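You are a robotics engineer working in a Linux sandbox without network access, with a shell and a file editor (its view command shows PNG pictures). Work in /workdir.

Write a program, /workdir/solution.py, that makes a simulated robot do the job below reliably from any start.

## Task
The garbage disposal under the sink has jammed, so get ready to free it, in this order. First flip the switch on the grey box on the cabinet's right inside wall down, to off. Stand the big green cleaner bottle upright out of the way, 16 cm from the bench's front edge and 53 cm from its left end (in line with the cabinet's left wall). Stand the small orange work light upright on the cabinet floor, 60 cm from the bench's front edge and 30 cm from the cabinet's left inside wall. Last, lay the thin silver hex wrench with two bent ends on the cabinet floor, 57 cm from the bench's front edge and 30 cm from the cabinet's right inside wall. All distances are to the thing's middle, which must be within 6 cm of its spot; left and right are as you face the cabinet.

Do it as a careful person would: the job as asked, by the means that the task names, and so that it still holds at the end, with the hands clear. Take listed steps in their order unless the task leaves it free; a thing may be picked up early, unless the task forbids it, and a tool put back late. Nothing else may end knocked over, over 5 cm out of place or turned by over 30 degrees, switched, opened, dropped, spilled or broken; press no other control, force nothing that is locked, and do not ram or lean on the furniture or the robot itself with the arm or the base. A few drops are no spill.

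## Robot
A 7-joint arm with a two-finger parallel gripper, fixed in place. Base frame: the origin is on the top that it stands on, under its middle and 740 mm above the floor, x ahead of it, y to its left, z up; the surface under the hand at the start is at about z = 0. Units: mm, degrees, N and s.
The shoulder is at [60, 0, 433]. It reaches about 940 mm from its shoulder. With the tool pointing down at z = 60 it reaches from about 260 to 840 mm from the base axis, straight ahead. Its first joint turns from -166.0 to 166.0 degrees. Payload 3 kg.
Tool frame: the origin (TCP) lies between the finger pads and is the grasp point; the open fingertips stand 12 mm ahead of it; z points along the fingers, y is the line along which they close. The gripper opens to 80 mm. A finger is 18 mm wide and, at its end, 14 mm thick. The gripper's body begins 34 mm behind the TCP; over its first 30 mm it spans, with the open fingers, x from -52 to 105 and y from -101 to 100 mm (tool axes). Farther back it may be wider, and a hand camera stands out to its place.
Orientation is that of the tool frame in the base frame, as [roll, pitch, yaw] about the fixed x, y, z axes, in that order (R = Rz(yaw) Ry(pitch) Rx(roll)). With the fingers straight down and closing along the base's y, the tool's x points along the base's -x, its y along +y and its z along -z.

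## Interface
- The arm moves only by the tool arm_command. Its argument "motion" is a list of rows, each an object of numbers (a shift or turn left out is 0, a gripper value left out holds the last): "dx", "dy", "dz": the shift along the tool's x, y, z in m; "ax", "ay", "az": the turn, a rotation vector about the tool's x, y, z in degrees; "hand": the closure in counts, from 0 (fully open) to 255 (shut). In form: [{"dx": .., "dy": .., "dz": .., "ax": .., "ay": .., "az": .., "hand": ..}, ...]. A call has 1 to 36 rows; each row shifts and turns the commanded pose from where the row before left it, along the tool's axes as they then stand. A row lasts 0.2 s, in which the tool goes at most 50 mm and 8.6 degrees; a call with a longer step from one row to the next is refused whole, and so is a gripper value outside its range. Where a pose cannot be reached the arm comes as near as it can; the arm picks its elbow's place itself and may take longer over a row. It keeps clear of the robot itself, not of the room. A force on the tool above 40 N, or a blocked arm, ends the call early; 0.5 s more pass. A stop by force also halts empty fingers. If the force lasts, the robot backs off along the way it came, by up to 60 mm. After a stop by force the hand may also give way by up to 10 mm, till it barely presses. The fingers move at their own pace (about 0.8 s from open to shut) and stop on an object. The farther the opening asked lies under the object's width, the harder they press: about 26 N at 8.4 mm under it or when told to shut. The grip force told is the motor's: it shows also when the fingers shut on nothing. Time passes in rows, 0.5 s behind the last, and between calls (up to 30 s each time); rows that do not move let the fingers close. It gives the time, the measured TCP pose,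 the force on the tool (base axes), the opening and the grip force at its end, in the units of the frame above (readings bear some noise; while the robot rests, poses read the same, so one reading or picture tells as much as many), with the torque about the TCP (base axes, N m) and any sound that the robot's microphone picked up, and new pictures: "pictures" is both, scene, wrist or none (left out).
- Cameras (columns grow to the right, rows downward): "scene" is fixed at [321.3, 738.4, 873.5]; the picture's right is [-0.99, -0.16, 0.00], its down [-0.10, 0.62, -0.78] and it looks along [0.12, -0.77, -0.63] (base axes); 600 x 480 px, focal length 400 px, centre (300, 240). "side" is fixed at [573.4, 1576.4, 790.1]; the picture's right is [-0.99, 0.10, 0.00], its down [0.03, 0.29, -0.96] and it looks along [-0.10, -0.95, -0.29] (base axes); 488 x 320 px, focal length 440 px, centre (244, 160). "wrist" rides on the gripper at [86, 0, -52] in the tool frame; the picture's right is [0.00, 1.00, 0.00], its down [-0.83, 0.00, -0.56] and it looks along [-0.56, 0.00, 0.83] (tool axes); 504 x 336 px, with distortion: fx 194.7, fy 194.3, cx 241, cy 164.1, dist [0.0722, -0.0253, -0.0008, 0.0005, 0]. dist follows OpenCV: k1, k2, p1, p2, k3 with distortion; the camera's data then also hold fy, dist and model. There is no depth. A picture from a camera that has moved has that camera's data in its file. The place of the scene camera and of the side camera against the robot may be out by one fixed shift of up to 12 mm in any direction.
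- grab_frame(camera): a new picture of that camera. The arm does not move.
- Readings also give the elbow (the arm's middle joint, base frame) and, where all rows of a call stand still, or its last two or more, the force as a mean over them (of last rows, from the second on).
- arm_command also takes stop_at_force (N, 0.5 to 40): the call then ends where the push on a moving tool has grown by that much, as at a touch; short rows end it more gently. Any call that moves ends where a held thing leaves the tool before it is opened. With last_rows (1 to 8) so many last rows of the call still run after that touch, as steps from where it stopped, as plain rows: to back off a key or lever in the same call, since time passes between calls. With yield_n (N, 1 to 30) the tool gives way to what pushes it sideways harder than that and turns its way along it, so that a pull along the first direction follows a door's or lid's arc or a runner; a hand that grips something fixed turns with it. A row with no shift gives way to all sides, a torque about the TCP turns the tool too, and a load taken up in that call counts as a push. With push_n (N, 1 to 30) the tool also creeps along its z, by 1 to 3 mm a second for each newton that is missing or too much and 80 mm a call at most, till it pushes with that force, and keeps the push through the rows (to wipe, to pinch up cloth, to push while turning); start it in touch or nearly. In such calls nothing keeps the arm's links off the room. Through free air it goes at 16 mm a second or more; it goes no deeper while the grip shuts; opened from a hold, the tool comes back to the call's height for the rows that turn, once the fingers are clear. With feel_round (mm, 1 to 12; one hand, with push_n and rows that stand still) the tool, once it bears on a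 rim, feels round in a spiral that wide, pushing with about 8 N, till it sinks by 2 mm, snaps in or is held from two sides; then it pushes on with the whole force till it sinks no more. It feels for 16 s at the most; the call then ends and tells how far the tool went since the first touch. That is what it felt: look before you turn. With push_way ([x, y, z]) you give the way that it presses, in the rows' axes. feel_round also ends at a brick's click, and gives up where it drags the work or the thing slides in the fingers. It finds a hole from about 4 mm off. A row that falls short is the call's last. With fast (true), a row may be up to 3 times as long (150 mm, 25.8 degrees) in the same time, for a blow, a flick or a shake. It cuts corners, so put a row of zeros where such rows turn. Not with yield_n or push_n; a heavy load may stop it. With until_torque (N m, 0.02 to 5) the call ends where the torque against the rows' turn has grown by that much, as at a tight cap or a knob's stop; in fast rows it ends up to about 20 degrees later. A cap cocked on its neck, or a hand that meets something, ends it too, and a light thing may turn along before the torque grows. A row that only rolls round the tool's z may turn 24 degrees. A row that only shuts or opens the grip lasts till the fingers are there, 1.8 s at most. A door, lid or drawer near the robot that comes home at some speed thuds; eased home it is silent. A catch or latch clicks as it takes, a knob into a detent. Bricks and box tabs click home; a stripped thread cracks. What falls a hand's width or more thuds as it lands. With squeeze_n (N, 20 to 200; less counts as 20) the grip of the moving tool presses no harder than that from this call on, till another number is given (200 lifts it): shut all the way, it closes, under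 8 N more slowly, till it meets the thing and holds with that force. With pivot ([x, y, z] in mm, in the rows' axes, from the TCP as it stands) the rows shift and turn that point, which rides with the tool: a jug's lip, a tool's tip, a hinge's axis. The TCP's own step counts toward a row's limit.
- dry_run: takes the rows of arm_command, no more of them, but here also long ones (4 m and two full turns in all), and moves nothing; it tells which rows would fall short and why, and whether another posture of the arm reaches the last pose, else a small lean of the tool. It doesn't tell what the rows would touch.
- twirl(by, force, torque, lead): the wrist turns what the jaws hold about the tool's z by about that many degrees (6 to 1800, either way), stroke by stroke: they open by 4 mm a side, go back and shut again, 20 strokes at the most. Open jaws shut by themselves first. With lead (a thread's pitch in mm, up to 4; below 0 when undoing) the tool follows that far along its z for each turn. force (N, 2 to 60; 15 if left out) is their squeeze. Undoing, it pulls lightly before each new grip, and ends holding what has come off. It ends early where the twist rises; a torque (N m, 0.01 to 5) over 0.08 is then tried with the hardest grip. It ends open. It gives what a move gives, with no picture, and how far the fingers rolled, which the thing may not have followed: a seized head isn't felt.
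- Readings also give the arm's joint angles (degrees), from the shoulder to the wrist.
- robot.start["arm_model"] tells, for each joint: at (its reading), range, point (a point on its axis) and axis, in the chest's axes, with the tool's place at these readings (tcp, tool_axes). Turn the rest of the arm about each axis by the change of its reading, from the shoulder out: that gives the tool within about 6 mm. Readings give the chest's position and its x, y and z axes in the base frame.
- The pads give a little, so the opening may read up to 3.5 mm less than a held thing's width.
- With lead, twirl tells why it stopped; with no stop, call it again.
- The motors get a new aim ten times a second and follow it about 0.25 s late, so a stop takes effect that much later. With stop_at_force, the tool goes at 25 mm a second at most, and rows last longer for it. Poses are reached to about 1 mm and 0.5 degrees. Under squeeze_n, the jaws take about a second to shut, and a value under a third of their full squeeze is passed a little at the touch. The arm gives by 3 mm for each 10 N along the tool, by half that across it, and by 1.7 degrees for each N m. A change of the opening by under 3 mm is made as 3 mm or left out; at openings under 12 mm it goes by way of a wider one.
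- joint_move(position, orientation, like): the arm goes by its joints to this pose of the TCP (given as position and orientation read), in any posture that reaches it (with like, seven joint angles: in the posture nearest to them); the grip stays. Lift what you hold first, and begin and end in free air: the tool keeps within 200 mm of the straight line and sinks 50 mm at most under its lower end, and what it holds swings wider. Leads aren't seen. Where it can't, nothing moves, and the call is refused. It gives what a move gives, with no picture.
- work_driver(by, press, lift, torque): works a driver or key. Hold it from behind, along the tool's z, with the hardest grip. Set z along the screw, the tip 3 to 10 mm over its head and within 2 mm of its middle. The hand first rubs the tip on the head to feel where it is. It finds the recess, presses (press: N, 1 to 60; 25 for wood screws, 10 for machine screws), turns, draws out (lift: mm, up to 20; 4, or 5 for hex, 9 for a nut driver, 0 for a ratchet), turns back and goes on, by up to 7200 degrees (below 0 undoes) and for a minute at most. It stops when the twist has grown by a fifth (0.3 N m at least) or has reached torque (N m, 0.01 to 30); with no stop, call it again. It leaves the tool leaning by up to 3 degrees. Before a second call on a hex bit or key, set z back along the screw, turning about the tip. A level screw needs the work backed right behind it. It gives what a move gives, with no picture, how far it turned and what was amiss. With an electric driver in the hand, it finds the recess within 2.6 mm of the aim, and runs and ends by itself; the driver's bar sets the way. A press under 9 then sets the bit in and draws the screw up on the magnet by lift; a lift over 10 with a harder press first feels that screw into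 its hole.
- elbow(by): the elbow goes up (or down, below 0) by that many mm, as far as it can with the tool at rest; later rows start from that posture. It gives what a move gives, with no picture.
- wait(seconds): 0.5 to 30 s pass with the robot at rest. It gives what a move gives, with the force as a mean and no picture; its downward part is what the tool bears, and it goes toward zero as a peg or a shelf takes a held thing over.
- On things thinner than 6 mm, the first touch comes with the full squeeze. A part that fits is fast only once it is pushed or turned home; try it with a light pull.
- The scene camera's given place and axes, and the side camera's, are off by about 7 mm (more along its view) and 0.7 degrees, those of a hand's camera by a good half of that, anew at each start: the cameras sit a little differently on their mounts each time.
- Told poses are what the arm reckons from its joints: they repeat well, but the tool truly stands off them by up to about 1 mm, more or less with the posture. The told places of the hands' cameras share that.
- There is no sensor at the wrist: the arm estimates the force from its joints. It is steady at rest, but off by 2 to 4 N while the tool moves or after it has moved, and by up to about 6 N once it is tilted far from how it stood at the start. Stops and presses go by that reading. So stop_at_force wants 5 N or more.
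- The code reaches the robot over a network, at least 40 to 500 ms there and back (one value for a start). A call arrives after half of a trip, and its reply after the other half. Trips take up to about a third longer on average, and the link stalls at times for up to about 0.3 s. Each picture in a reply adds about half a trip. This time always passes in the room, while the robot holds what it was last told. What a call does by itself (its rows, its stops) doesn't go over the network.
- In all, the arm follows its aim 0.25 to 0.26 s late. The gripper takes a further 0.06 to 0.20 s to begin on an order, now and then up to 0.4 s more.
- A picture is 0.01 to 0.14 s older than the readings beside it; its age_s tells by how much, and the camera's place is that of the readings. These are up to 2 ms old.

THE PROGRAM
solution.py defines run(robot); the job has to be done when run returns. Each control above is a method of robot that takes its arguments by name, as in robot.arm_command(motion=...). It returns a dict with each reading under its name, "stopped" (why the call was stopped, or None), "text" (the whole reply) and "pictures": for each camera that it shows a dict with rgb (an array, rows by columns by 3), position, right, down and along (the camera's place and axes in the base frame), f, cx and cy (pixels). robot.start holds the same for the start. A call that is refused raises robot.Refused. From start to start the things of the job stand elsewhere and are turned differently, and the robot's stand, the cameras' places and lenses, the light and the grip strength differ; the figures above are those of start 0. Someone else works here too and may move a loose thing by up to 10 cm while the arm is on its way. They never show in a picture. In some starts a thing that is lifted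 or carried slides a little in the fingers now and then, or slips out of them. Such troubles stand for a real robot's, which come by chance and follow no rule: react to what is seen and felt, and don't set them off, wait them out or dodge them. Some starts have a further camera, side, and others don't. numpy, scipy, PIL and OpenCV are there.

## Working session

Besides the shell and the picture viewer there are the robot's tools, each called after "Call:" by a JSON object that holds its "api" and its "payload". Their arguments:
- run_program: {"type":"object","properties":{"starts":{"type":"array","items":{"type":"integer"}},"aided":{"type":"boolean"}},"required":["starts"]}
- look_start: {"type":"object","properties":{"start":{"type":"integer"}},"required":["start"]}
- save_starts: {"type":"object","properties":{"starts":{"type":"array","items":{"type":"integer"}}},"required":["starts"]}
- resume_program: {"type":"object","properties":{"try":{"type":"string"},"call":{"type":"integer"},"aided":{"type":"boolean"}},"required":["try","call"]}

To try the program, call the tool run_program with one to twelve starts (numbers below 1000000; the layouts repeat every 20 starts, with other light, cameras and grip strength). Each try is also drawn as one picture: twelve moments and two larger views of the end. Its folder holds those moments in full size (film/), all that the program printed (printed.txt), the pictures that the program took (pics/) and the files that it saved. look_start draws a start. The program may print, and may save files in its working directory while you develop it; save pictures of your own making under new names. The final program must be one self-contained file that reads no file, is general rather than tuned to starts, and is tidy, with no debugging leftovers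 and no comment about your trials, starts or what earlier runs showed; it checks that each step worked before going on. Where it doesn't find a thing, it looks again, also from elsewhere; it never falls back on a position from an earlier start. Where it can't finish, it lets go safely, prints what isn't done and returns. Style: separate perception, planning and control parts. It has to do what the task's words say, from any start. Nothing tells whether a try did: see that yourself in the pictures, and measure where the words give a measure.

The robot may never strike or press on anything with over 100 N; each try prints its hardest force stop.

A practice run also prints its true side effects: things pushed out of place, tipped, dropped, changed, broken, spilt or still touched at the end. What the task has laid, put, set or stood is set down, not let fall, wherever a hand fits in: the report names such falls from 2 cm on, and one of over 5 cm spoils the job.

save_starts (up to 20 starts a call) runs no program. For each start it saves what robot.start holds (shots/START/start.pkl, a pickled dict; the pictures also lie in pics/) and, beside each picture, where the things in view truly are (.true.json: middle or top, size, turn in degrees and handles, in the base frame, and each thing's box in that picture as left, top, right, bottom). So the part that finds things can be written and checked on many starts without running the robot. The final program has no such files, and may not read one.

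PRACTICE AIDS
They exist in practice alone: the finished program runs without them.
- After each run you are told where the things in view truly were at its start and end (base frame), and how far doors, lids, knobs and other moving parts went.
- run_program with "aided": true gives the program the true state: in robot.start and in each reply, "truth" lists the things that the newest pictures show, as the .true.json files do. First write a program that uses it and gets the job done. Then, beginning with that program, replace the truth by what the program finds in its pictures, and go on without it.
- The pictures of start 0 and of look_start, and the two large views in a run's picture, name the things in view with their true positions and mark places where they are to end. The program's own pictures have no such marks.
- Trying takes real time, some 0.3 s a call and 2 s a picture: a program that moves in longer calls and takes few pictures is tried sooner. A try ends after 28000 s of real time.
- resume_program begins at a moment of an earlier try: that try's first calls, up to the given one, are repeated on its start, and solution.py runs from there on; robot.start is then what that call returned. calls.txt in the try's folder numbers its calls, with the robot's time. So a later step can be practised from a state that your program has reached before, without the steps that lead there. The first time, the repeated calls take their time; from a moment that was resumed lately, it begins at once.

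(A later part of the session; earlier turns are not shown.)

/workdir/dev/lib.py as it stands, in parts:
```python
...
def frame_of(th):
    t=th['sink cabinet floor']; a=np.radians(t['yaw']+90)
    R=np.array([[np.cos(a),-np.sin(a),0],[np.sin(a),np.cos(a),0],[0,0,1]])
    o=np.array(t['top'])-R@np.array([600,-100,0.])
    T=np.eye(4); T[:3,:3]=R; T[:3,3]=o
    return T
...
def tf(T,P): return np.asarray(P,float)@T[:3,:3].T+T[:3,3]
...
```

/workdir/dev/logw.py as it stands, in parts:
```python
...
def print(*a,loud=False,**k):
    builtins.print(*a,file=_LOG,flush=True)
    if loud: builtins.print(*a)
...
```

Call:
{"api": "run_program", "payload": {"starts": [1000,1001,1002,1003,1004,1005,1006,1007,1008,1009]}}

```text
start 1000: the program ran to its end; ended at 208 s after 95 calls; force stops 0; side effects: none; picture: runs/023_start1000/film.png
truly, at the start (base frame, mm): green cleaner bottle middle [818.0, -33.0, 138.0], turned 97.0 degrees; bench front strip top [145.0, 138.0, 0.0], turned -135.0 degrees; work light middle [498.0, 84.0, 41.0], turned -107.0 degrees; sink cabinet floor top [410.0, -269.0, 0.0], turned -135.0 degrees; offset hex wrench middle [375.0, -7.0, 3.0], turned -123.0 degrees
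truly, at the end (base frame, mm): disposal switch middle [197.0, -464.0, 294.0], turned to -24.9 degrees (shut -25.0, open 25.0); green cleaner bottle middle [477.0, 417.0, 138.0], turned 42.0 degrees; bench front strip top [145.0, 138.0, 0.0], turned -135.0 degrees; work light middle [576.0, -101.0, 41.0], turned -104.0 degrees; sink cabinet floor top [410.0, -269.0, 0.0], turned -135.0 degrees; offset hex wrench middle [357.0, -274.0, 3.0], turned -124.0 degrees
truly, parts that move: work light button slides from 0 (shut) to 3 (open) mm: -0 at the start, -0 to -0 on the way, -0 at the end; disposal switch turns from -25 (shut) to 25 (open) degrees: 25 at the start, -24.9 to 25 on the way, -24.9 at the end; tank temperature dial turns from -70 (shut) to 70 (open) degrees: 0 at the start, 0 to 0 on the way, 0 at the end; right cabinet door turns from 0 (shut) to 178 (open) degrees: 177 at the start, 177 to 177 on the way, 177 at the end; left cabinet door turns from 0 (shut) to 178 (open) degrees: 177 at the start, 177 to 177 on the way, 177 at the end; strap clasp turns from 0 (shut) to 90 (open) degrees: 0 at the start, 0 to 0 on the way, 0 at the end; extinguisher strap turns from 0 (shut) to 115 (open) degrees: 0 at the start, 0 to 0 on the way, 0 at the end; spray bottle trigger turns from 0 (shut) to 20 (open) degrees: -0 at the start, -0 to -0 on the way, -0 at the end
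The switch is off and all three things are on their spots.

start 1001: the program ran to its end; ended at 206 s after 95 calls; force stops 0; side effects: none; picture: runs/023_start1001/film.png
truly, at the start (base frame, mm): green cleaner bottle middle [602.0, 505.0, 138.0], turned 142.0 degrees; bench front strip top [5.0, 150.0, 0.0], turned -90.0 degrees; work light middle [280.0, 366.0, 41.0], turned -3.0 degrees; sink cabinet floor top [480.0, 50.0, 0.0], turned -90.0 degrees; offset hex wrench middle [279.0, 228.0, 3.0], turned -2.0 degrees
truly, at the end (base frame, mm): disposal switch middle [467.0, -239.0, 294.0], turned to -25.0 degrees (shut -25.0, open 25.0); green cleaner bottle middle [36.0, 587.0, 138.0], turned -98.0 degrees; bench front strip top [5.0, 150.0, 0.0], turned -90.0 degrees; work light middle [478.0, 283.0, 41.0], turned -38.0 degrees; sink cabinet floor top [480.0, 50.0, 0.0], turned -90.0 degrees; offset hex wrench middle [451.0, 5.0, 3.0], turned -7.0 degrees
truly, parts that move: work light button slides from 0 (shut) to 3 (open) mm: -0 at the start, -0 to -0 on the way, -0 at the end; disposal switch turns from -25 (shut) to 25 (open) degrees: 25 at the start, -25 to 25 on the way, -25 at the end; tank temperature dial turns from -70 (shut) to 70 (open) degrees: 0 at the start, 0 to 0 on the way, 0 at the end; right cabinet door turns from 0 (shut) to 178 (open) degrees: 177 at the start, 177 to 177 on the way, 177 at the end; cold stop valve turns from 0 (shut) to 90 (open) degrees: 90 at the start, 90 to 90 on the way, 90 at the end; left cabinet door turns from 0 (shut) to 178 (open) degrees: 177 at the start, 177 to 177 on the way, 177 at the end; strap clasp turns from 0 (shut) to 90 (open) degrees: 0 at the start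, 0 to 0 on the way, 0 at the end; extinguisher strap turns from 0 (shut) to 115 (open) degrees: 0 at the start, 0 to 0 on the way, 0 at the end
The switch is off and all three things are on their spots.

start 1002: the program ran to its end; ended at 220 s after 89 calls; force stops 0; side effects: none; picture: runs/023_start1002/film.png
truly, at the start (base frame, mm): green cleaner bottle middle [783.0, -68.0, 138.0], turned 97.0 degrees; work light middle [561.0, 117.0, 41.0], turned 132.0 degrees; sink cabinet floor top [375.0, -304.0, 0.0], turned -135.0 degrees; offset hex wrench middle [369.0, -18.0, 3.0], turned -129.0 degrees
truly, at the end (base frame, mm): disposal switch middle [162.0, -499.0, 294.0], turned to -24.9 degrees (shut -25.0, open 25.0); green cleaner bottle middle [447.0, 382.0, 138.0], turned 35.0 degrees; work light middle [542.0, -139.0, 41.0], turned 96.0 degrees; sink cabinet floor top [375.0, -304.0, 0.0], turned -135.0 degrees; offset hex wrench middle [322.0, -314.0, 3.0], turned -152.0 degrees
truly, parts that move: work light button slides from 0 (shut) to 3 (open) mm: -0 at the start, -0 to -0 on the way, -0 at the end; disposal switch turns from -25 (shut) to 25 (open) degrees: 25 at the start, -24.9 to 25 on the way, -24.9 at the end; right cabinet door turns from 0 (shut) to 178 (open) degrees: 177 at the start, 177 to 177 on the way, 177 at the end; tank temperature dial turns from -70 (shut) to 70 (open) degrees: 0 at the start, 0 to 0 on the way, 0 at the end; cold stop valve turns from 0 (shut) to 90 (open) degrees: 90 at the start, 90 to 90 on the way, 90 at the end; left cabinet door turns from 0 (shut) to 178 (open) degrees: 177 at the start, 177 to 177 on the way, 177 at the end; strap clasp turns from 0 (shut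) to 90 (open) degrees: 0 at the start, 0 to 0 on the way, 0 at the end; extinguisher strap turns from 0 (shut) to 115 (open) degrees: 0 at the start, 0 to 0 on the way, 0 at the end
The switch is off and all three things are on their spots.

start 1003: the program ran to its end; ended at 228 s after 116 calls; force stops 0; side effects: none; picture: runs/023_start1003/film.png
truly, at the start (base frame, mm): disposal switch middle [467.0, -289.0, 306.0], turned to 25.0 degrees (shut -25.0, open 25.0); green cleaner bottle middle [602.0, 455.0, 138.0], turned 142.0 degrees; work light middle [327.0, 365.0, 41.0], turned -167.0 degrees; sink cabinet floor top [480.0, 0.0, 0.0], turned -90.0 degrees; offset hex wrench middle [281.0, 236.0, 3.0], turned 97.0 degrees
truly, at the end (base frame, mm): disposal switch middle [467.0, -289.0, 294.0], turned to -25.0 degrees (shut -25.0, open 25.0); green cleaner bottle middle [42.0, 533.0, 138.0], turned 87.0 degrees; work light middle [484.0, 242.0, 41.0], turned 156.0 degrees; sink cabinet floor top [480.0, 0.0, 0.0], turned -90.0 degrees; offset hex wrench middle [453.0, -41.0, 3.0], turned 98.0 degrees
truly, parts that move: disposal switch turns from -25 (shut) to 25 (open) degrees: 25 at the start, -25 to 25 on the way, -25 at the end; work light button slides from 0 (shut) to 3 (open) mm: -0 at the start, -0 to -0 on the way, -0 at the end; tank temperature dial turns from -70 (shut) to 70 (open) degrees: 0 at the start, 0 to 0 on the way, 0 at the end; right cabinet door turns from 0 (shut) to 178 (open) degrees: 177 at the start, 177 to 177 on the way, 177 at the end; left cabinet door turns from 0 (shut) to 178 (open) degrees: 177 at the start, 177 to 177 on the way, 177 at the end; strap clasp turns from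 0 (shut) to 90 (open) degrees: 0 at the start, 0 to 0 on the way, 0 at the end; extinguisher strap turns from 0 (shut) to 115 (open) degrees: 0 at the start, 0 to 0 on the way, 0 at the end
The switch is off and all three things are on their spots.

start 1004: the program ran to its end; ended at 200 s after 95 calls; force stops 0; side effects: none; picture: runs/023_start1004/film.png
truly, at the start (base frame, mm): disposal switch middle [467.0, -289.0, 306.0], turned to 25.0 degrees (shut -25.0, open 25.0); green cleaner bottle middle [602.0, 455.0, 138.0], turned 142.0 degrees; work light middle [256.0, 277.0, 41.0], turned 54.0 degrees; sink cabinet floor top [480.0, 0.0, 0.0], turned -90.0 degrees; offset hex wrench middle [270.0, 160.0, 3.0], turned -78.0 degrees
truly, at the end (base frame, mm): disposal switch middle [467.0, -289.0, 294.0], turned to -25.0 degrees (shut -25.0, open 25.0); green cleaner bottle middle [33.0, 539.0, 138.0], turned -172.0 degrees; work light middle [482.0, 240.0, 41.0], turned 53.0 degrees; sink cabinet floor top [480.0, 0.0, 0.0], turned -90.0 degrees; offset hex wrench middle [451.0, -40.0, 3.0], turned -68.0 degrees
truly, parts that move: disposal switch turns from -25 (shut) to 25 (open) degrees: 25 at the start, -25 to 25 on the way, -25 at the end; work light button slides from 0 (shut) to 3 (open) mm: -0 at the start, -0 to -0 on the way, -0 at the end; strap clasp turns from 0 (shut) to 90 (open) degrees: 0 at the start, 0 to 0 on the way, 0 at the end; tank temperature dial turns from -70 (shut) to 70 (open) degrees: 0 at the start, 0 to 0 on the way, 0 at the end; right cabinet door turns from 0 (shut) to 178 (open) degrees: 177 at the start, 177 to 177 on the way, 177 at the end; left cabinet door turns from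 0 (shut) to 178 (open) degrees: 177 at the start, 177 to 177 on the way, 177 at the end; extinguisher strap turns from 0 (shut) to 115 (open) degrees: 0 at the start, 0 to 0 on the way, 0 at the end; spray bottle trigger turns from 0 (shut) to 20 (open) degrees: -0 at the start, -0 to -0 on the way, -0 at the end
The switch is off and all three things are on their spots.

start 1005: the program ran to its end; ended at 209 s after 103 calls; force stops 0; side effects: none; picture: runs/023_start1005/film.png
truly, at the start (base frame, mm): disposal switch middle [126.0, -535.0, 306.0], turned to 25.0 degrees (shut -25.0, open 25.0); green cleaner bottle middle [747.0, -104.0, 138.0], turned 97.0 degrees; work light middle [472.0, 17.0, 41.0], turned -150.0 degrees; sink cabinet floor top [339.0, -339.0, 0.0], turned -135.0 degrees; offset hex wrench middle [378.0, -5.0, 3.0], turned -45.0 degrees; white bottle cap middle [747.0, -104.0, 270.0], turned 97.0 degrees; work light button middle [472.0, 17.0, 85.0], slid to -0.0 (shut 0.0, open 3.0)
truly, at the end (base frame, mm): disposal switch middle [126.0, -535.0, 294.0], turned to -25.0 degrees (shut -25.0, open 25.0); green cleaner bottle middle [411.0, 349.0, 138.0], turned 25.0 degrees; work light middle [508.0, -168.0, 41.0], turned -149.0 degrees; sink cabinet floor top [339.0, -339.0, 0.0], turned -135.0 degrees; offset hex wrench middle [290.0, -348.0, 3.0], turned -51.0 degrees
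truly, parts that move: disposal switch turns from -25 (shut) to 25 (open) degrees: 25 at the start, -25 to 25 on the way, -25 at the end; work light button slides from 0 (shut) to 3 (open) mm: -0 at the start, -0 to -0 on the way, -0 at the end; tank temperature dial turns from -70 (shut) to 70 (open) degrees: 0 at the start, 0 to 0 on the way, 0 at the end; right cabinet door turns from 0 (shut) to 178 (open) degrees: 177 at the start, 177 to 177 on the way, 177 at the end; left cabinet door turns from 0 (shut) to 178 (open) degrees: 177 at the start, 177 to 177 on the way, 177 at the end; strap clasp turns from 0 (shut) to 90 (open) degrees: 0 at the start, 0 to 0 on the way, 0 at the end; extinguisher strap turns from 0 (shut) to 115 (open) degrees: 0 at the start, 0 to 0 on the way, 0 at the end
The switch is off and all three things are on their spots.

start 1006: the program ran to its end; ended at 185 s after 93 calls; force stops 0; side effects: none; picture: runs/023_start1006/film.png
truly, at the start (base frame, mm): green cleaner bottle middle [747.0, -104.0, 138.0], turned 97.0 degrees; work light middle [518.0, 63.0, 41.0], turned -88.0 degrees; sink cabinet floor top [339.0, -339.0, 0.0], turned -135.0 degrees; offset hex wrench middle [348.0, -44.0, 3.0], turned -157.0 degrees
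truly, at the end (base frame, mm): disposal switch middle [126.0, -535.0, 294.0], turned to -25.0 degrees (shut -25.0, open 25.0); green cleaner bottle middle [420.0, 348.0, 138.0], turned 25.0 degrees; work light middle [508.0, -171.0, 41.0], turned -88.0 degrees; sink cabinet floor top [339.0, -339.0, 0.0], turned -135.0 degrees; offset hex wrench middle [292.0, -348.0, 3.0], turned 167.0 degrees
truly, parts that move: work light button slides from 0 (shut) to 3 (open) mm: -0 at the start, -0 to -0 on the way, -0 at the end; disposal switch turns from -25 (shut) to 25 (open) degrees: 25 at the start, -25 to 25 on the way, -25 at the end; right cabinet door turns from 0 (shut) to 178 (open) degrees: 177 at the start, 177 to 177 on the way, 177 at the end; tank temperature dial turns from -70 (shut) to 70 (open) degrees: 0 at the start, 0 to 0 on the way, 0 at the end; left cabinet door turns from 0 (shut) to 178 (open) degrees: 177 at the start, 177 to 177 on the way, 177 at the end; strap clasp turns from 0 (shut) to 90 (open) degrees: 0 at the start, 0 to 0 on the way, 0 at the end; extinguisher strap turns from 0 (shut) to 115 (open) degrees: 0 at the start, 0 to 0 on the way, 0 at the end
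The switch is off and all three things are on their spots.

start 1007: the program ran to its end; ended at 210 s after 105 calls; force stops 0; side effects: none; picture: runs/023_start1007/film.png
truly, at the start (base frame, mm): green cleaner bottle middle [602.0, 555.0, 138.0], turned 142.0 degrees; bench front strip top [5.0, 200.0, 0.0], turned -90.0 degrees; work light middle [304.0, 479.0, 41.0], turned -163.0 degrees; sink cabinet floor top [480.0, 100.0, 0.0], turned -90.0 degrees; offset hex wrench middle [270.0, 260.0, 3.0], turned -78.0 degrees; instant hot tap lever middle [933.0, -22.0, 806.0], turned to -0.0 degrees (shut 0.0, open 28.0); tank temperature dial middle [843.0, -52.0, 313.0], turned to 0.0 degrees (shut -70.0, open 70.0); tap lever middle [927.0, 308.0, 834.0], turned to 0.0 degrees (shut 0.0, open 40.0)
truly, at the end (base frame, mm): disposal switch middle [467.0, -189.0, 294.0], turned to -24.9 degrees (shut -25.0, open 25.0); green cleaner bottle middle [38.0, 637.0, 138.0], turned 165.0 degrees; bench front strip top [5.0, 200.0, 0.0], turned -90.0 degrees; work light middle [478.0, 343.0, 41.0], turned -138.0 degrees; sink cabinet floor top [480.0, 100.0, 0.0], turned -90.0 degrees; offset hex wrench middle [453.0, 57.0, 3.0], turned -77.0 degrees
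truly, parts that move: instant hot tap lever turns from 0 (shut) to 28 (open) degrees: -0 at the start, -0 to -0 on the way, -0 at the end; tank temperature dial turns from -70 (shut) to 70 (open) degrees: 0 at the start, 0 to 0 on the way, 0 at the end; tap lever turns from 0 (shut) to 40 (open) degrees: 0 at the start, 0 to 0 on the way, 0 at the end; mixer tap spout turns from 0 (shut) to 60 (open) degrees: 0 at the start, 0 to 0 on the way, 0 at the end; work light button slides from 0 (shut) to 3 (open) mm: -0 at the start, -0 to -0 on the way, -0 at the end; disposal switch turns from -25 (shut) to 25 (open) degrees: 25 at the start, -24.9 to 25 on the way, -24.9 at the end; right cabinet door turns from 0 (shut) to 178 (open) degrees: 177 at the start, 177 to 177 on the way, 177 at the end; left cabinet door turns from 0 (shut) to 178 (open) degrees: 177 at the start, 177 to 177 on the way, 177 at the end
The switch is off and all three things are on their spots.

start 1008: the program ran to its end; ended at 189 s after 89 calls; force stops 0; side effects: none; picture: runs/023_start1008/film.png
truly, at the start (base frame, mm): disposal switch middle [161.0, -499.0, 306.0], turned to 25.0 degrees (shut -25.0, open 25.0); green cleaner bottle middle [783.0, -69.0, 138.0], turned 97.0 degrees; work light middle [520.0, 40.0, 41.0], turned 4.0 degrees; sink cabinet floor top [375.0, -304.0, 0.0], turned -135.0 degrees; offset hex wrench middle [390.0, 1.0, 3.0], turned 153.0 degrees; work light button middle [520.0, 40.0, 85.0], slid to -0.0 (shut 0.0, open 3.0); white bottle cap middle [783.0, -69.0, 270.0], turned 97.0 degrees
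truly, at the end (base frame, mm): disposal switch middle [161.0, -499.0, 294.0], turned to -25.0 degrees (shut -25.0, open 25.0); green cleaner bottle middle [441.0, 382.0, 138.0], turned 34.0 degrees; work light middle [540.0, -137.0, 41.0], turned 10.0 degrees; sink cabinet floor top [375.0, -304.0, 0.0], turned -135.0 degrees; offset hex wrench middle [325.0, -315.0, 3.0], turned 154.0 degrees
truly, parts that move: disposal switch turns from -25 (shut) to 25 (open) degrees: 25 at the start, -25 to 25 on the way, -25 at the end; work light button slides from 0 (shut) to 3 (open) mm: -0 at the start, -0 to -0 on the way, -0 at the end; tank temperature dial turns from -70 (shut) to 70 (open) degrees: 0 at the start, 0 to 0 on the way, 0 at the end; right cabinet door turns from 0 (shut) to 178 (open) degrees: 177 at the start, 177 to 177 on the way, 177 at the end; left cabinet door turns from 0 (shut) to 178 (open) degrees: 177 at the start, 177 to 177 on the way, 177 at the end; strap clasp turns from 0 (shut) to 90 (open) degrees: 0 at the start, 0 to 0 on the way, 0 at the end; extinguisher strap turns from 0 (shut) to 115 (open) degrees: 0 at the start, 0 to 0 on the way, 0 at the end; spray bottle trigger turns from 0 (shut) to 20 (open) degrees: -0 at the start, -0 to -0 on the way, -0 at the end
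The switch is off and all three things are on their spots.

start 1009: the program ran to its end; ended at 182 s after 97 calls; force stops 0; side effects: none; picture: runs/023_start1009/film.png
truly, at the start (base frame, mm): green cleaner bottle middle [602.0, 505.0, 138.0], turned 142.0 degrees; bench front strip top [5.0, 150.0, 0.0], turned -90.0 degrees; work light middle [276.0, 272.0, 41.0], turned 136.0 degrees; sink cabinet floor top [480.0, 50.0, 0.0], turned -90.0 degrees; offset hex wrench middle [285.0, 167.0, 3.0], turned 176.0 degrees; tank temperature dial middle [843.0, -102.0, 313.0], turned to 0.0 degrees (shut -70.0, open 70.0)
truly, at the end (base frame, mm): disposal switch middle [467.0, -239.0, 294.0], turned to -25.0 degrees (shut -25.0, open 25.0); green cleaner bottle middle [44.0, 592.0, 138.0], turned -176.0 degrees; bench front strip top [5.0, 150.0, 0.0], turned -90.0 degrees; work light middle [478.0, 286.0, 41.0], turned 136.0 degrees; sink cabinet floor top [480.0, 50.0, 0.0], turned -90.0 degrees; offset hex wrench middle [450.0, 6.0, 3.0], turned 175.0 degrees
truly, parts that move: tank temperature dial turns from -70 (shut) to 70 (open) degrees: 0 at the start, 0 to 0 on the way, 0 at the end; disposal switch turns from -25 (shut) to 25 (open) degrees: 25 at the start, -25 to 25 on the way, -25 at the end; work light button slides from 0 (shut) to 3 (open) mm: -0 at the start, -0 to -0 on the way, -0 at the end; right cabinet door turns from 0 (shut) to 178 (open) degrees: 177 at the start, 177 to 177 on the way, 177 at the end; left cabinet door turns from 0 (shut) to 178 (open) degrees: 177 at the start, 177 to 177 on the way, 177 at the end; strap clasp turns from 0 (shut) to 90 (open) degrees: 0 at the start, 0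 to 0 on the way, 0 at the end; extinguisher strap turns from 0 (shut) to 115 (open) degrees: 0 at the start, 0 to 0 on the way, 0 at the end; spray bottle trigger turns from 0 (shut) to 20 (open) degrees: -0 at the start, -0 to -0 on the way, -0 at the end
The switch is off and all three things are on their spots.
```

```bash
cd /workdir/dev; cat > meas.py <<'E'
import sys
from lib import *
def report(rows):
    for s,(floor,yaw),b,l,w in rows:
        T=np.linalg.inv(frame_of({'sink cabinet floor':{'top':[*floor,0],'yaw':yaw}}))
        print(s,*['%s %.0f'%(n,np.linalg.norm(tf(T,[*p,0])[:2]-g)) for n,p,g in(('bottle',b,(160,440)),('light',l,(600,140)),('wrench',w,(570,-140)))])
E
python - <<'E'
from meas import *
report([(1000,((410,-269),-135),(477,417),(576,-101),(357,-274)),(1001,((480,50),-90),(36,587),(478,283),(451,5)),(1002,((375,-304),-135),(447,382),(542,-139),(322,-314)),
(1003,((480,0),-90),(42,533),(484,242),(453,-41)),(1004,((480,0),-90),(33,539),(482,240),(451,-40)),(1005,((339,-339),-135),(411,349),(508,-168),(290,-348)),
(1006,((339,-339),-135),(420,348),(508,-171),(292,-348)),(1007,((480,100),-90),(38,637),(478,343),(453,57)),(1008,((375,-304),-135),(441,382),(540,-137),(325,-315)),(1009,((480,50),-90),(44,592),(478,286),(450,6))])
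E
cd ..; head -5 runs/023_start1003/calls.txt | cut -c1-200; grep -il "left the tool\|stopped" runs/023_*/calls.txt; for d in runs/023_*; do echo $d $(wc -l < $d/calls.txt) $(ls $d/pics/*wrist.png | wc -l); done
```

```text
1000 bottle 8 light 4 wrench 4
1001 bottle 5 light 7 wrench 5
1002 bottle 7 light 5 wrench 5
1003 bottle 7 light 4 wrench 3
1004 bottle 7 light 2 wrench 1
1005 bottle 5 light 1 wrench 2
1006 bottle 12 light 2 wrench 3
1007 bottle 4 light 4 wrench 4
1008 bottle 8 light 5 wrench 4
1009 bottle 4 light 4 wrench 4
1 10.9 s joint_move
2 11.1 s grab_frame
3 13.1 s arm_command
4 14.7 s joint_move
5 16.3 s joint_move
runs/023_start1000 95 24
runs/023_start1001 95 21
runs/023_start1002 89 21
runs/023_start1003 116 24
runs/023_start1004 95 21
runs/023_start1005 103 24
runs/023_start1006 93 21
runs/023_start1007 105 24
runs/023_start1008 89 21
runs/023_start1009 97 21
```

Call:
{"api": "run_program", "payload": {"starts": [1010,1011,1012,1013,1014,1015,1016,1017,1018,1019]}}

```text
start 1010: the program ran to its end; ended at 237 s after 126 calls; force stops 0; side effects: none; picture: runs/024_start1010/film.png
truly, at the start (base frame, mm): green cleaner bottle middle [602.0, 505.0, 138.0], turned 142.0 degrees; bench front strip top [5.0, 150.0, 0.0], turned -90.0 degrees; work light middle [309.0, 460.0, 41.0], turned 46.0 degrees; sink cabinet floor top [480.0, 50.0, 0.0], turned -90.0 degrees; offset hex wrench middle [280.0, 216.0, 3.0], turned 73.0 degrees; white bottle cap middle [602.0, 505.0, 270.0], turned 142.0 degrees
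truly, at the end (base frame, mm): disposal switch middle [467.0, -239.0, 294.0], turned to -25.0 degrees (shut -25.0, open 25.0); green cleaner bottle middle [48.0, 584.0, 138.0], turned 125.0 degrees; bench front strip top [5.0, 150.0, 0.0], turned -90.0 degrees; work light middle [480.0, 291.0, 41.0], turned 46.0 degrees; sink cabinet floor top [480.0, 50.0, 0.0], turned -90.0 degrees; offset hex wrench middle [450.0, 10.0, 3.0], turned 74.0 degrees
truly, parts that move: work light button slides from 0 (shut) to 3 (open) mm: -0 at the start, -0 to -0 on the way, -0 at the end; disposal switch turns from -25 (shut) to 25 (open) degrees: 25 at the start, -25 to 25 on the way, -25 at the end; tank temperature dial turns from -70 (shut) to 70 (open) degrees: 0 at the start, 0 to 0 on the way, 0 at the end; right cabinet door turns from 0 (shut) to 178 (open) degrees: 177 at the start, 177 to 177 on the way, 177 at the end; left cabinet door turns from 0 (shut) to 178 (open) degrees: 177 at the start, 177 to 177 on the way, 177 at the end; strap clasp turns from 0 (shut) to 90 (open) degrees: 0 at the start, 0 to 0 on the way, 0 at the end; extinguisher strap turns from 0 (shut) to 115 (open) degrees: 0 at the start, 0 to 0 on the way, 0 at the end; spray bottle trigger turns from 0 (shut) to 20 (open) degrees: -0 at the start, -0 to -0 on the way, -0 at the end
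The switch is off and all three things are on their spots.

start 1011: the program ran to its end; ended at 210 s after 88 calls; force stops 0; side effects: none; picture: runs/024_start1011/film.png
truly, at the start (base frame, mm): green cleaner bottle middle [783.0, -68.0, 138.0], turned 97.0 degrees; bench front strip top [110.0, 103.0, 0.0], turned -135.0 degrees; work light middle [430.0, 47.0, 41.0], turned 139.0 degrees; sink cabinet floor top [375.0, -304.0, 0.0], turned -135.0 degrees; offset hex wrench middle [360.0, -33.0, 3.0], turned 69.0 degrees
truly, at the end (base frame, mm): disposal switch middle [162.0, -499.0, 294.0], turned to -24.9 degrees (shut -25.0, open 25.0); green cleaner bottle middle [448.0, 383.0, 138.0], turned 78.0 degrees; bench front strip top [110.0, 103.0, 0.0], turned -135.0 degrees; work light middle [540.0, -138.0, 41.0], turned 103.0 degrees; sink cabinet floor top [375.0, -304.0, 0.0], turned -135.0 degrees; offset hex wrench middle [324.0, -315.0, 3.0], turned 67.0 degrees
truly, parts that move: work light button slides from 0 (shut) to 3 (open) mm: -0 at the start, -0 to -0 on the way, -0 at the end; disposal switch turns from -25 (shut) to 25 (open) degrees: 25 at the start, -24.9 to 25 on the way, -24.9 at the end; tank temperature dial turns from -70 (shut) to 70 (open) degrees: 0 at the start, 0 to 0 on the way, 0 at the end; right cabinet door turns from 0 (shut) to 178 (open) degrees: 177 at the start, 177 to 177 on the way, 177 at the end; left cabinet door turns from 0 (shut) to 178 (open) degrees: 177 at the start, 177 to 177 on the way, 177 at the end; strap clasp turns from 0 (shut) to 90 (open) degrees: 0 at the start, 0 to 0 on the way, 0 at the end; extinguisher strap turns from 0 (shut) to 115 (open)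 degrees: 0 at the start, 0 to 0 on the way, 0 at the end; spray bottle trigger turns from 0 (shut) to 20 (open) degrees: -0 at the start, -0 to -0 on the way, -0 at the end
The switch is off and all three things are on their spots.

start 1012: the program ran to its end; ended at 214 s after 117 calls; force stops 0; side effects: none; picture: runs/024_start1012/film.png
truly, at the start (base frame, mm): disposal switch middle [126.0, -535.0, 306.0], turned to 25.0 degrees (shut -25.0, open 25.0); green cleaner bottle middle [747.0, -104.0, 138.0], turned 97.0 degrees; work light middle [492.0, 33.0, 41.0], turned -131.0 degrees; sink cabinet floor top [339.0, -339.0, 0.0], turned -135.0 degrees; offset hex wrench middle [288.0, -85.0, 3.0], turned 40.0 degrees; white bottle cap middle [747.0, -104.0, 270.0], turned 97.0 degrees; work light button middle [492.0, 33.0, 85.0], slid to -0.0 (shut 0.0, open 3.0)
truly, at the end (base frame, mm): disposal switch middle [126.0, -535.0, 294.0], turned to -25.0 degrees (shut -25.0, open 25.0); green cleaner bottle middle [400.0, 344.0, 138.0], turned 25.0 degrees; work light middle [504.0, -171.0, 41.0], turned -128.0 degrees; sink cabinet floor top [339.0, -339.0, 0.0], turned -135.0 degrees; offset hex wrench middle [287.0, -349.0, 3.0], turned 38.0 degrees
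truly, parts that move: disposal switch turns from -25 (shut) to 25 (open) degrees: 25 at the start, -25 to 25 on the way, -25 at the end; work light button slides from 0 (shut) to 3 (open) mm: -0 at the start, -0 to -0 on the way, -0 at the end; left cabinet door turns from 0 (shut) to 178 (open) degrees: 177 at the start, 177 to 177 on the way, 177 at the end; right cabinet door turns from 0 (shut) to 178 (open) degrees: 177 at the start, 177 to 177 on the way, 177 at the end; tank temperature dial turns from -70 (shut) to 70 (open) degrees: 0 at the start, 0 to 0 on the way, 0 at the end; strap clasp turns from 0 (shut) to 90 (open) degrees: 0 at the start, 0 to 0 on the way, 0 at the end; extinguisher strap turns from 0 (shut) to 115 (open) degrees: 0 at the start, 0 to 0 on the way, 0 at the end; spray bottle trigger turns from 0 (shut) to 20 (open) degrees: -0 at the start, -0 to -0 on the way, -0 at the end
The switch is off and all three things are on their spots.

start 1013: the program ran to its end; ended at 225 s after 90 calls; force stops 0; side effects: none; picture: runs/024_start1013/film.png
truly, at the start (base frame, mm): green cleaner bottle middle [747.0, -104.0, 138.0], turned 97.0 degrees; work light middle [455.0, 18.0, 41.0], turned -53.0 degrees; sink cabinet floor top [339.0, -339.0, 0.0], turned -135.0 degrees; offset hex wrench middle [330.0, -30.0, 3.0], turned -143.0 degrees
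truly, at the end (base frame, mm): disposal switch middle [126.0, -535.0, 294.0], turned to -25.0 degrees (shut -25.0, open 25.0); green cleaner bottle middle [405.0, 351.0, 138.0], turned 25.0 degrees; work light middle [510.0, -168.0, 41.0], turned -64.0 degrees; sink cabinet floor top [339.0, -339.0, 0.0], turned -135.0 degrees; offset hex wrench middle [290.0, -348.0, 3.0], turned -142.0 degrees
truly, parts that move: work light button slides from 0 (shut) to 3 (open) mm: -0 at the start, -0 to -0 on the way, -0 at the end; disposal switch turns from -25 (shut) to 25 (open) degrees: 25 at the start, -25 to 25 on the way, -25 at the end; tank temperature dial turns from -70 (shut) to 70 (open) degrees: 0 at the start, 0 to 0 on the way, 0 at the end; right cabinet door turns from 0 (shut) to 178 (open) degrees: 177 at the start, 177 to 177 on the way, 177 at the end; left cabinet door turns from 0 (shut) to 178 (open) degrees: 177 at the start, 177 to 177 on the way, 177 at the end; strap clasp turns from 0 (shut) to 90 (open) degrees: 0 at the start, 0 to 0 on the way, 0 at the end; extinguisher strap turns from 0 (shut) to 115 (open) degrees: 0 at the start, 0 to 0 on the way, 0 at the end
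The switch is off and all three things are on their spots.

start 1014: the program ran to its end; ended at 186 s after 86 calls; force stops 0; side effects: none; picture: runs/024_start1014/film.png
truly, at the start (base frame, mm): green cleaner bottle middle [747.0, -104.0, 138.0], turned 97.0 degrees; work light middle [483.0, 33.0, 41.0], turned 8.0 degrees; sink cabinet floor top [339.0, -339.0, 0.0], turned -135.0 degrees; offset hex wrench middle [299.0, -64.0, 3.0], turned -150.0 degrees
truly, at the end (base frame, mm): disposal switch middle [126.0, -535.0, 294.0], turned to -25.0 degrees (shut -25.0, open 25.0); green cleaner bottle middle [414.0, 351.0, 138.0], turned 37.0 degrees; work light middle [512.0, -170.0, 41.0], turned 4.0 degrees; sink cabinet floor top [339.0, -339.0, 0.0], turned -135.0 degrees; offset hex wrench middle [293.0, -344.0, 3.0], turned -149.0 degrees
truly, parts that move: work light button slides from 0 (shut) to 3 (open) mm: -0 at the start, -0 to -0 on the way, -0 at the end; disposal switch turns from -25 (shut) to 25 (open) degrees: 25 at the start, -25 to 25 on the way, -25 at the end; tank temperature dial turns from -70 (shut) to 70 (open) degrees: 0 at the start, 0 to 0 on the way, 0 at the end; right cabinet door turns from 0 (shut) to 178 (open) degrees: 177 at the start, 177 to 177 on the way, 177 at the end; left cabinet door turns from 0 (shut) to 178 (open) degrees: 177 at the start, 177 to 177 on the way, 177 at the end; strap clasp turns from 0 (shut) to 90 (open) degrees: 0 at the start, 0 to 0 on the way, 0 at the end; extinguisher strap turns from 0 (shut) to 115 (open) degrees: 0 at the start, 0 to 0 on the way, 0 at the end; spray bottle trigger turns from 0 (shut) to 20 (open) degrees: -0 at the start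, -0 to -0 on the way, -0 at the end
The switch is off and all three things are on their spots.

start 1015: the program ran to its end; ended at 186 s after 101 calls; force stops 0; side effects: none; picture: runs/024_start1015/film.png
truly, at the start (base frame, mm): disposal switch middle [467.0, -289.0, 306.0], turned to 25.0 degrees (shut -25.0, open 25.0); green cleaner bottle middle [602.0, 455.0, 138.0], turned 142.0 degrees; bench front strip top [5.0, 100.0, 0.0], turned -90.0 degrees; work light middle [344.0, 431.0, 41.0], turned 25.0 degrees; sink cabinet floor top [480.0, 0.0, 0.0], turned -90.0 degrees; offset hex wrench middle [277.0, 178.0, 3.0], turned -121.0 degrees
truly, at the end (base frame, mm): disposal switch middle [467.0, -289.0, 294.0], turned to -25.0 degrees (shut -25.0, open 25.0); green cleaner bottle middle [41.0, 535.0, 138.0], turned 93.0 degrees; bench front strip top [5.0, 100.0, 0.0], turned -90.0 degrees; work light middle [478.0, 242.0, 41.0], turned 61.0 degrees; sink cabinet floor top [480.0, 0.0, 0.0], turned -90.0 degrees; offset hex wrench middle [452.0, -41.0, 3.0], turned -118.0 degrees
truly, parts that move: disposal switch turns from -25 (shut) to 25 (open) degrees: 25 at the start, -25 to 25 on the way, -25 at the end; work light button slides from 0 (shut) to 3 (open) mm: -0 at the start, -0 to -0 on the way, -0 at the end; tank temperature dial turns from -70 (shut) to 70 (open) degrees: 0 at the start, 0 to 0 on the way, 0 at the end; right cabinet door turns from 0 (shut) to 178 (open) degrees: 177 at the start, 177 to 177 on the way, 177 at the end; left cabinet door turns from 0 (shut) to 178 (open) degrees: 177 at the start, 177 to 177 on the way, 177 at the end; strap clasp turns from 0 (shut) to 90 (open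) degrees: 0 at the start, 0 to 0 on the way, 0 at the end; extinguisher strap turns from 0 (shut) to 115 (open) degrees: 0 at the start, 0 to 0 on the way, 0 at the end; spray bottle trigger turns from 0 (shut) to 20 (open) degrees: -0 at the start, -0 to -0 on the way, -0 at the end
The switch is off and all three things are on their spots.

start 1016: the program ran to its end; ended at 207 s after 100 calls; force stops 0; side effects: none; picture: runs/024_start1016/film.png
truly, at the start (base frame, mm): disposal switch middle [467.0, -289.0, 306.0], turned to 25.0 degrees (shut -25.0, open 25.0); green cleaner bottle middle [602.0, 455.0, 138.0], turned 142.0 degrees; work light middle [324.0, 353.0, 41.0], turned -140.0 degrees; sink cabinet floor top [480.0, 0.0, 0.0], turned -90.0 degrees; offset hex wrench middle [290.0, 181.0, 3.0], turned 89.0 degrees; white bottle cap middle [602.0, 455.0, 270.0], turned 142.0 degrees
truly, at the end (base frame, mm): disposal switch middle [467.0, -289.0, 294.0], turned to -24.9 degrees (shut -25.0, open 25.0); green cleaner bottle middle [49.0, 552.0, 138.0], turned 101.0 degrees; work light middle [480.0, 243.0, 41.0], turned -140.0 degrees; sink cabinet floor top [480.0, 0.0, 0.0], turned -90.0 degrees; offset hex wrench middle [452.0, -38.0, 3.0], turned 101.0 degrees
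truly, parts that move: disposal switch turns from -25 (shut) to 25 (open) degrees: 25 at the start, -24.9 to 25 on the way, -24.9 at the end; work light button slides from 0 (shut) to 3 (open) mm: -0 at the start, -0 to -0 on the way, -0 at the end; tank temperature dial turns from -70 (shut) to 70 (open) degrees: 0 at the start, 0 to 0 on the way, 0 at the end; right cabinet door turns from 0 (shut) to 178 (open) degrees: 177 at the start, 177 to 177 on the way, 177 at the end; left cabinet door turns from 0 (shut) to 178 (open) degrees: 177 at the start, 177 to 177 on the way, 177 at the end; strap clasp turns from 0 (shut) to 90 (open) degrees: 0 at the start, 0 to 0 on the way, 0 at the end; extinguisher strap turns from 0 (shut) to 115 (open) degrees: 0 at the start, 0 to 0 on the way, 0 at the end; spray bottle trigger turns from 0 (shut) to 20 (open) degrees: -0 at the start, -0 to -0 on the way, -0 at the end
The switch is off and all three things are on their spots.

start 1017: the program ran to its end; ended at 197 s after 96 calls; force stops 0; side effects: none; picture: runs/024_start1017/film.png
truly, at the start (base frame, mm): green cleaner bottle middle [747.0, -104.0, 138.0], turned 97.0 degrees; work light middle [511.0, 64.0, 41.0], turned 107.0 degrees; sink cabinet floor top [339.0, -339.0, 0.0], turned -135.0 degrees; offset hex wrench middle [352.0, -44.0, 3.0], turned 122.0 degrees
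truly, at the end (base frame, mm): disposal switch middle [126.0, -535.0, 294.0], turned to -25.0 degrees (shut -25.0, open 25.0); green cleaner bottle middle [397.0, 347.0, 138.0], turned 25.0 degrees; work light middle [502.0, -173.0, 41.0], turned 95.0 degrees; sink cabinet floor top [339.0, -339.0, 0.0], turned -135.0 degrees; offset hex wrench middle [285.0, -350.0, 3.0], turned 122.0 degrees
truly, parts that move: work light button slides from 0 (shut) to 3 (open) mm: -0 at the start, -0 to -0 on the way, -0 at the end; disposal switch turns from -25 (shut) to 25 (open) degrees: 25 at the start, -25 to 25 on the way, -25 at the end; tank temperature dial turns from -70 (shut) to 70 (open) degrees: 0 at the start, 0 to 0 on the way, 0 at the end; right cabinet door turns from 0 (shut) to 178 (open) degrees: 177 at the start, 177 to 177 on the way, 177 at the end; left cabinet door turns from 0 (shut) to 178 (open) degrees: 177 at the start, 177 to 177 on the way, 177 at the end; strap clasp turns from 0 (shut) to 90 (open) degrees: 0 at the start, 0 to 0 on the way, 0 at the end; extinguisher strap turns from 0 (shut) to 115 (open) degrees: 0 at the start, 0 to 0 on the way, 0 at the end; spray bottle trigger turns from 0 (shut) to 20 (open) degrees: -0 at the start, -0 to -0 on the way, -0 at the end
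The switch is off and all three things are on their spots.

start 1018: the program ran to its end; ended at 221 s after 105 calls; force stops 0; side effects: none; picture: runs/024_start1018/film.png
truly, at the start (base frame, mm): green cleaner bottle middle [602.0, 455.0, 138.0], turned 142.0 degrees; work light middle [323.0, 424.0, 41.0], turned -73.0 degrees; sink cabinet floor top [480.0, 0.0, 0.0], turned -90.0 degrees; offset hex wrench middle [284.0, 163.0, 3.0], turned -49.0 degrees; white bottle cap middle [602.0, 455.0, 270.0], turned 142.0 degrees
truly, at the end (base frame, mm): disposal switch middle [467.0, -289.0, 294.0], turned to -25.0 degrees (shut -25.0, open 25.0); green cleaner bottle middle [40.0, 536.0, 138.0], turned 85.0 degrees; work light middle [476.0, 238.0, 41.0], turned -73.0 degrees; sink cabinet floor top [480.0, 0.0, 0.0], turned -90.0 degrees; offset hex wrench middle [454.0, -43.0, 3.0], turned -22.0 degrees
truly, parts that move: work light button slides from 0 (shut) to 3 (open) mm: -0 at the start, -0 to -0 on the way, -0 at the end; disposal switch turns from -25 (shut) to 25 (open) degrees: 25 at the start, -25 to 25 on the way, -25 at the end; tank temperature dial turns from -70 (shut) to 70 (open) degrees: 0 at the start, 0 to 0 on the way, 0 at the end; right cabinet door turns from 0 (shut) to 178 (open) degrees: 177 at the start, 177 to 177 on the way, 177 at the end; strap clasp turns from 0 (shut) to 90 (open) degrees: 0 at the start, 0 to 0 on the way, 0 at the end; extinguisher strap turns from 0 (shut) to 115 (open) degrees: 0 at the start, 0 to 0 on the way, 0 at the end; left cabinet door turns from 0 (shut) to 178 (open) degrees: 177 at the start, 177 to 177 on the way, 177 at the end; spray bottle trigger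 turns from 0 (shut) to 20 (open) degrees: -0 at the start, -0 to -0 on the way, -0 at the end
The switch is off and all three things are on their spots.

start 1019: the program ran to its end; ended at 172 s after 88 calls; force stops 0; side effects: none; picture: runs/024_start1019/film.png
truly, at the start (base frame, mm): green cleaner bottle middle [747.0, -104.0, 138.0], turned 97.0 degrees; bench front strip top [74.0, 67.0, 0.0], turned -135.0 degrees; work light middle [425.0, -30.0, 41.0], turned -51.0 degrees; sink cabinet floor top [339.0, -339.0, 0.0], turned -135.0 degrees; offset hex wrench middle [304.0, -78.0, 3.0], turned -123.0 degrees; work light button middle [425.0, -30.0, 85.0], slid to -0.0 (shut 0.0, open 3.0)
truly, at the end (base frame, mm): disposal switch middle [126.0, -535.0, 294.0], turned to -25.0 degrees (shut -25.0, open 25.0); green cleaner bottle middle [413.0, 350.0, 138.0], turned 79.0 degrees; bench front strip top [74.0, 67.0, 0.0], turned -135.0 degrees; work light middle [508.0, -172.0, 41.0], turned -63.0 degrees; sink cabinet floor top [339.0, -339.0, 0.0], turned -135.0 degrees; offset hex wrench middle [288.0, -350.0, 3.0], turned -98.0 degrees
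truly, parts that move: work light button slides from 0 (shut) to 3 (open) mm: -0 at the start, -0 to -0 on the way, -0 at the end; disposal switch turns from -25 (shut) to 25 (open) degrees: 25 at the start, -25 to 25 on the way, -25 at the end; left cabinet door turns from 0 (shut) to 178 (open) degrees: 177 at the start, 177 to 177 on the way, 177 at the end; tank temperature dial turns from -70 (shut) to 70 (open) degrees: 0 at the start, 0 to 0 on the way, 0 at the end; right cabinet door turns from 0 (shut) to 178 (open) degrees: 177 at the start, 177 to 177 on the way, 177 at the end; strap clasp turns from 0 (shut) to 90 (open) degrees: 0 at the start, 0 to 0 on the way, 0 at the end; extinguisher strap turns from 0 (shut) to 115 (open) degrees: 0 at the start, 0 to 0 on the way, 0 at the end; spray bottle trigger turns from 0 (shut) to 20 (open) degrees: -0 at the start, -0 to -0 on the way, -0 at the end
The switch is off and all three things are on their spots.
```

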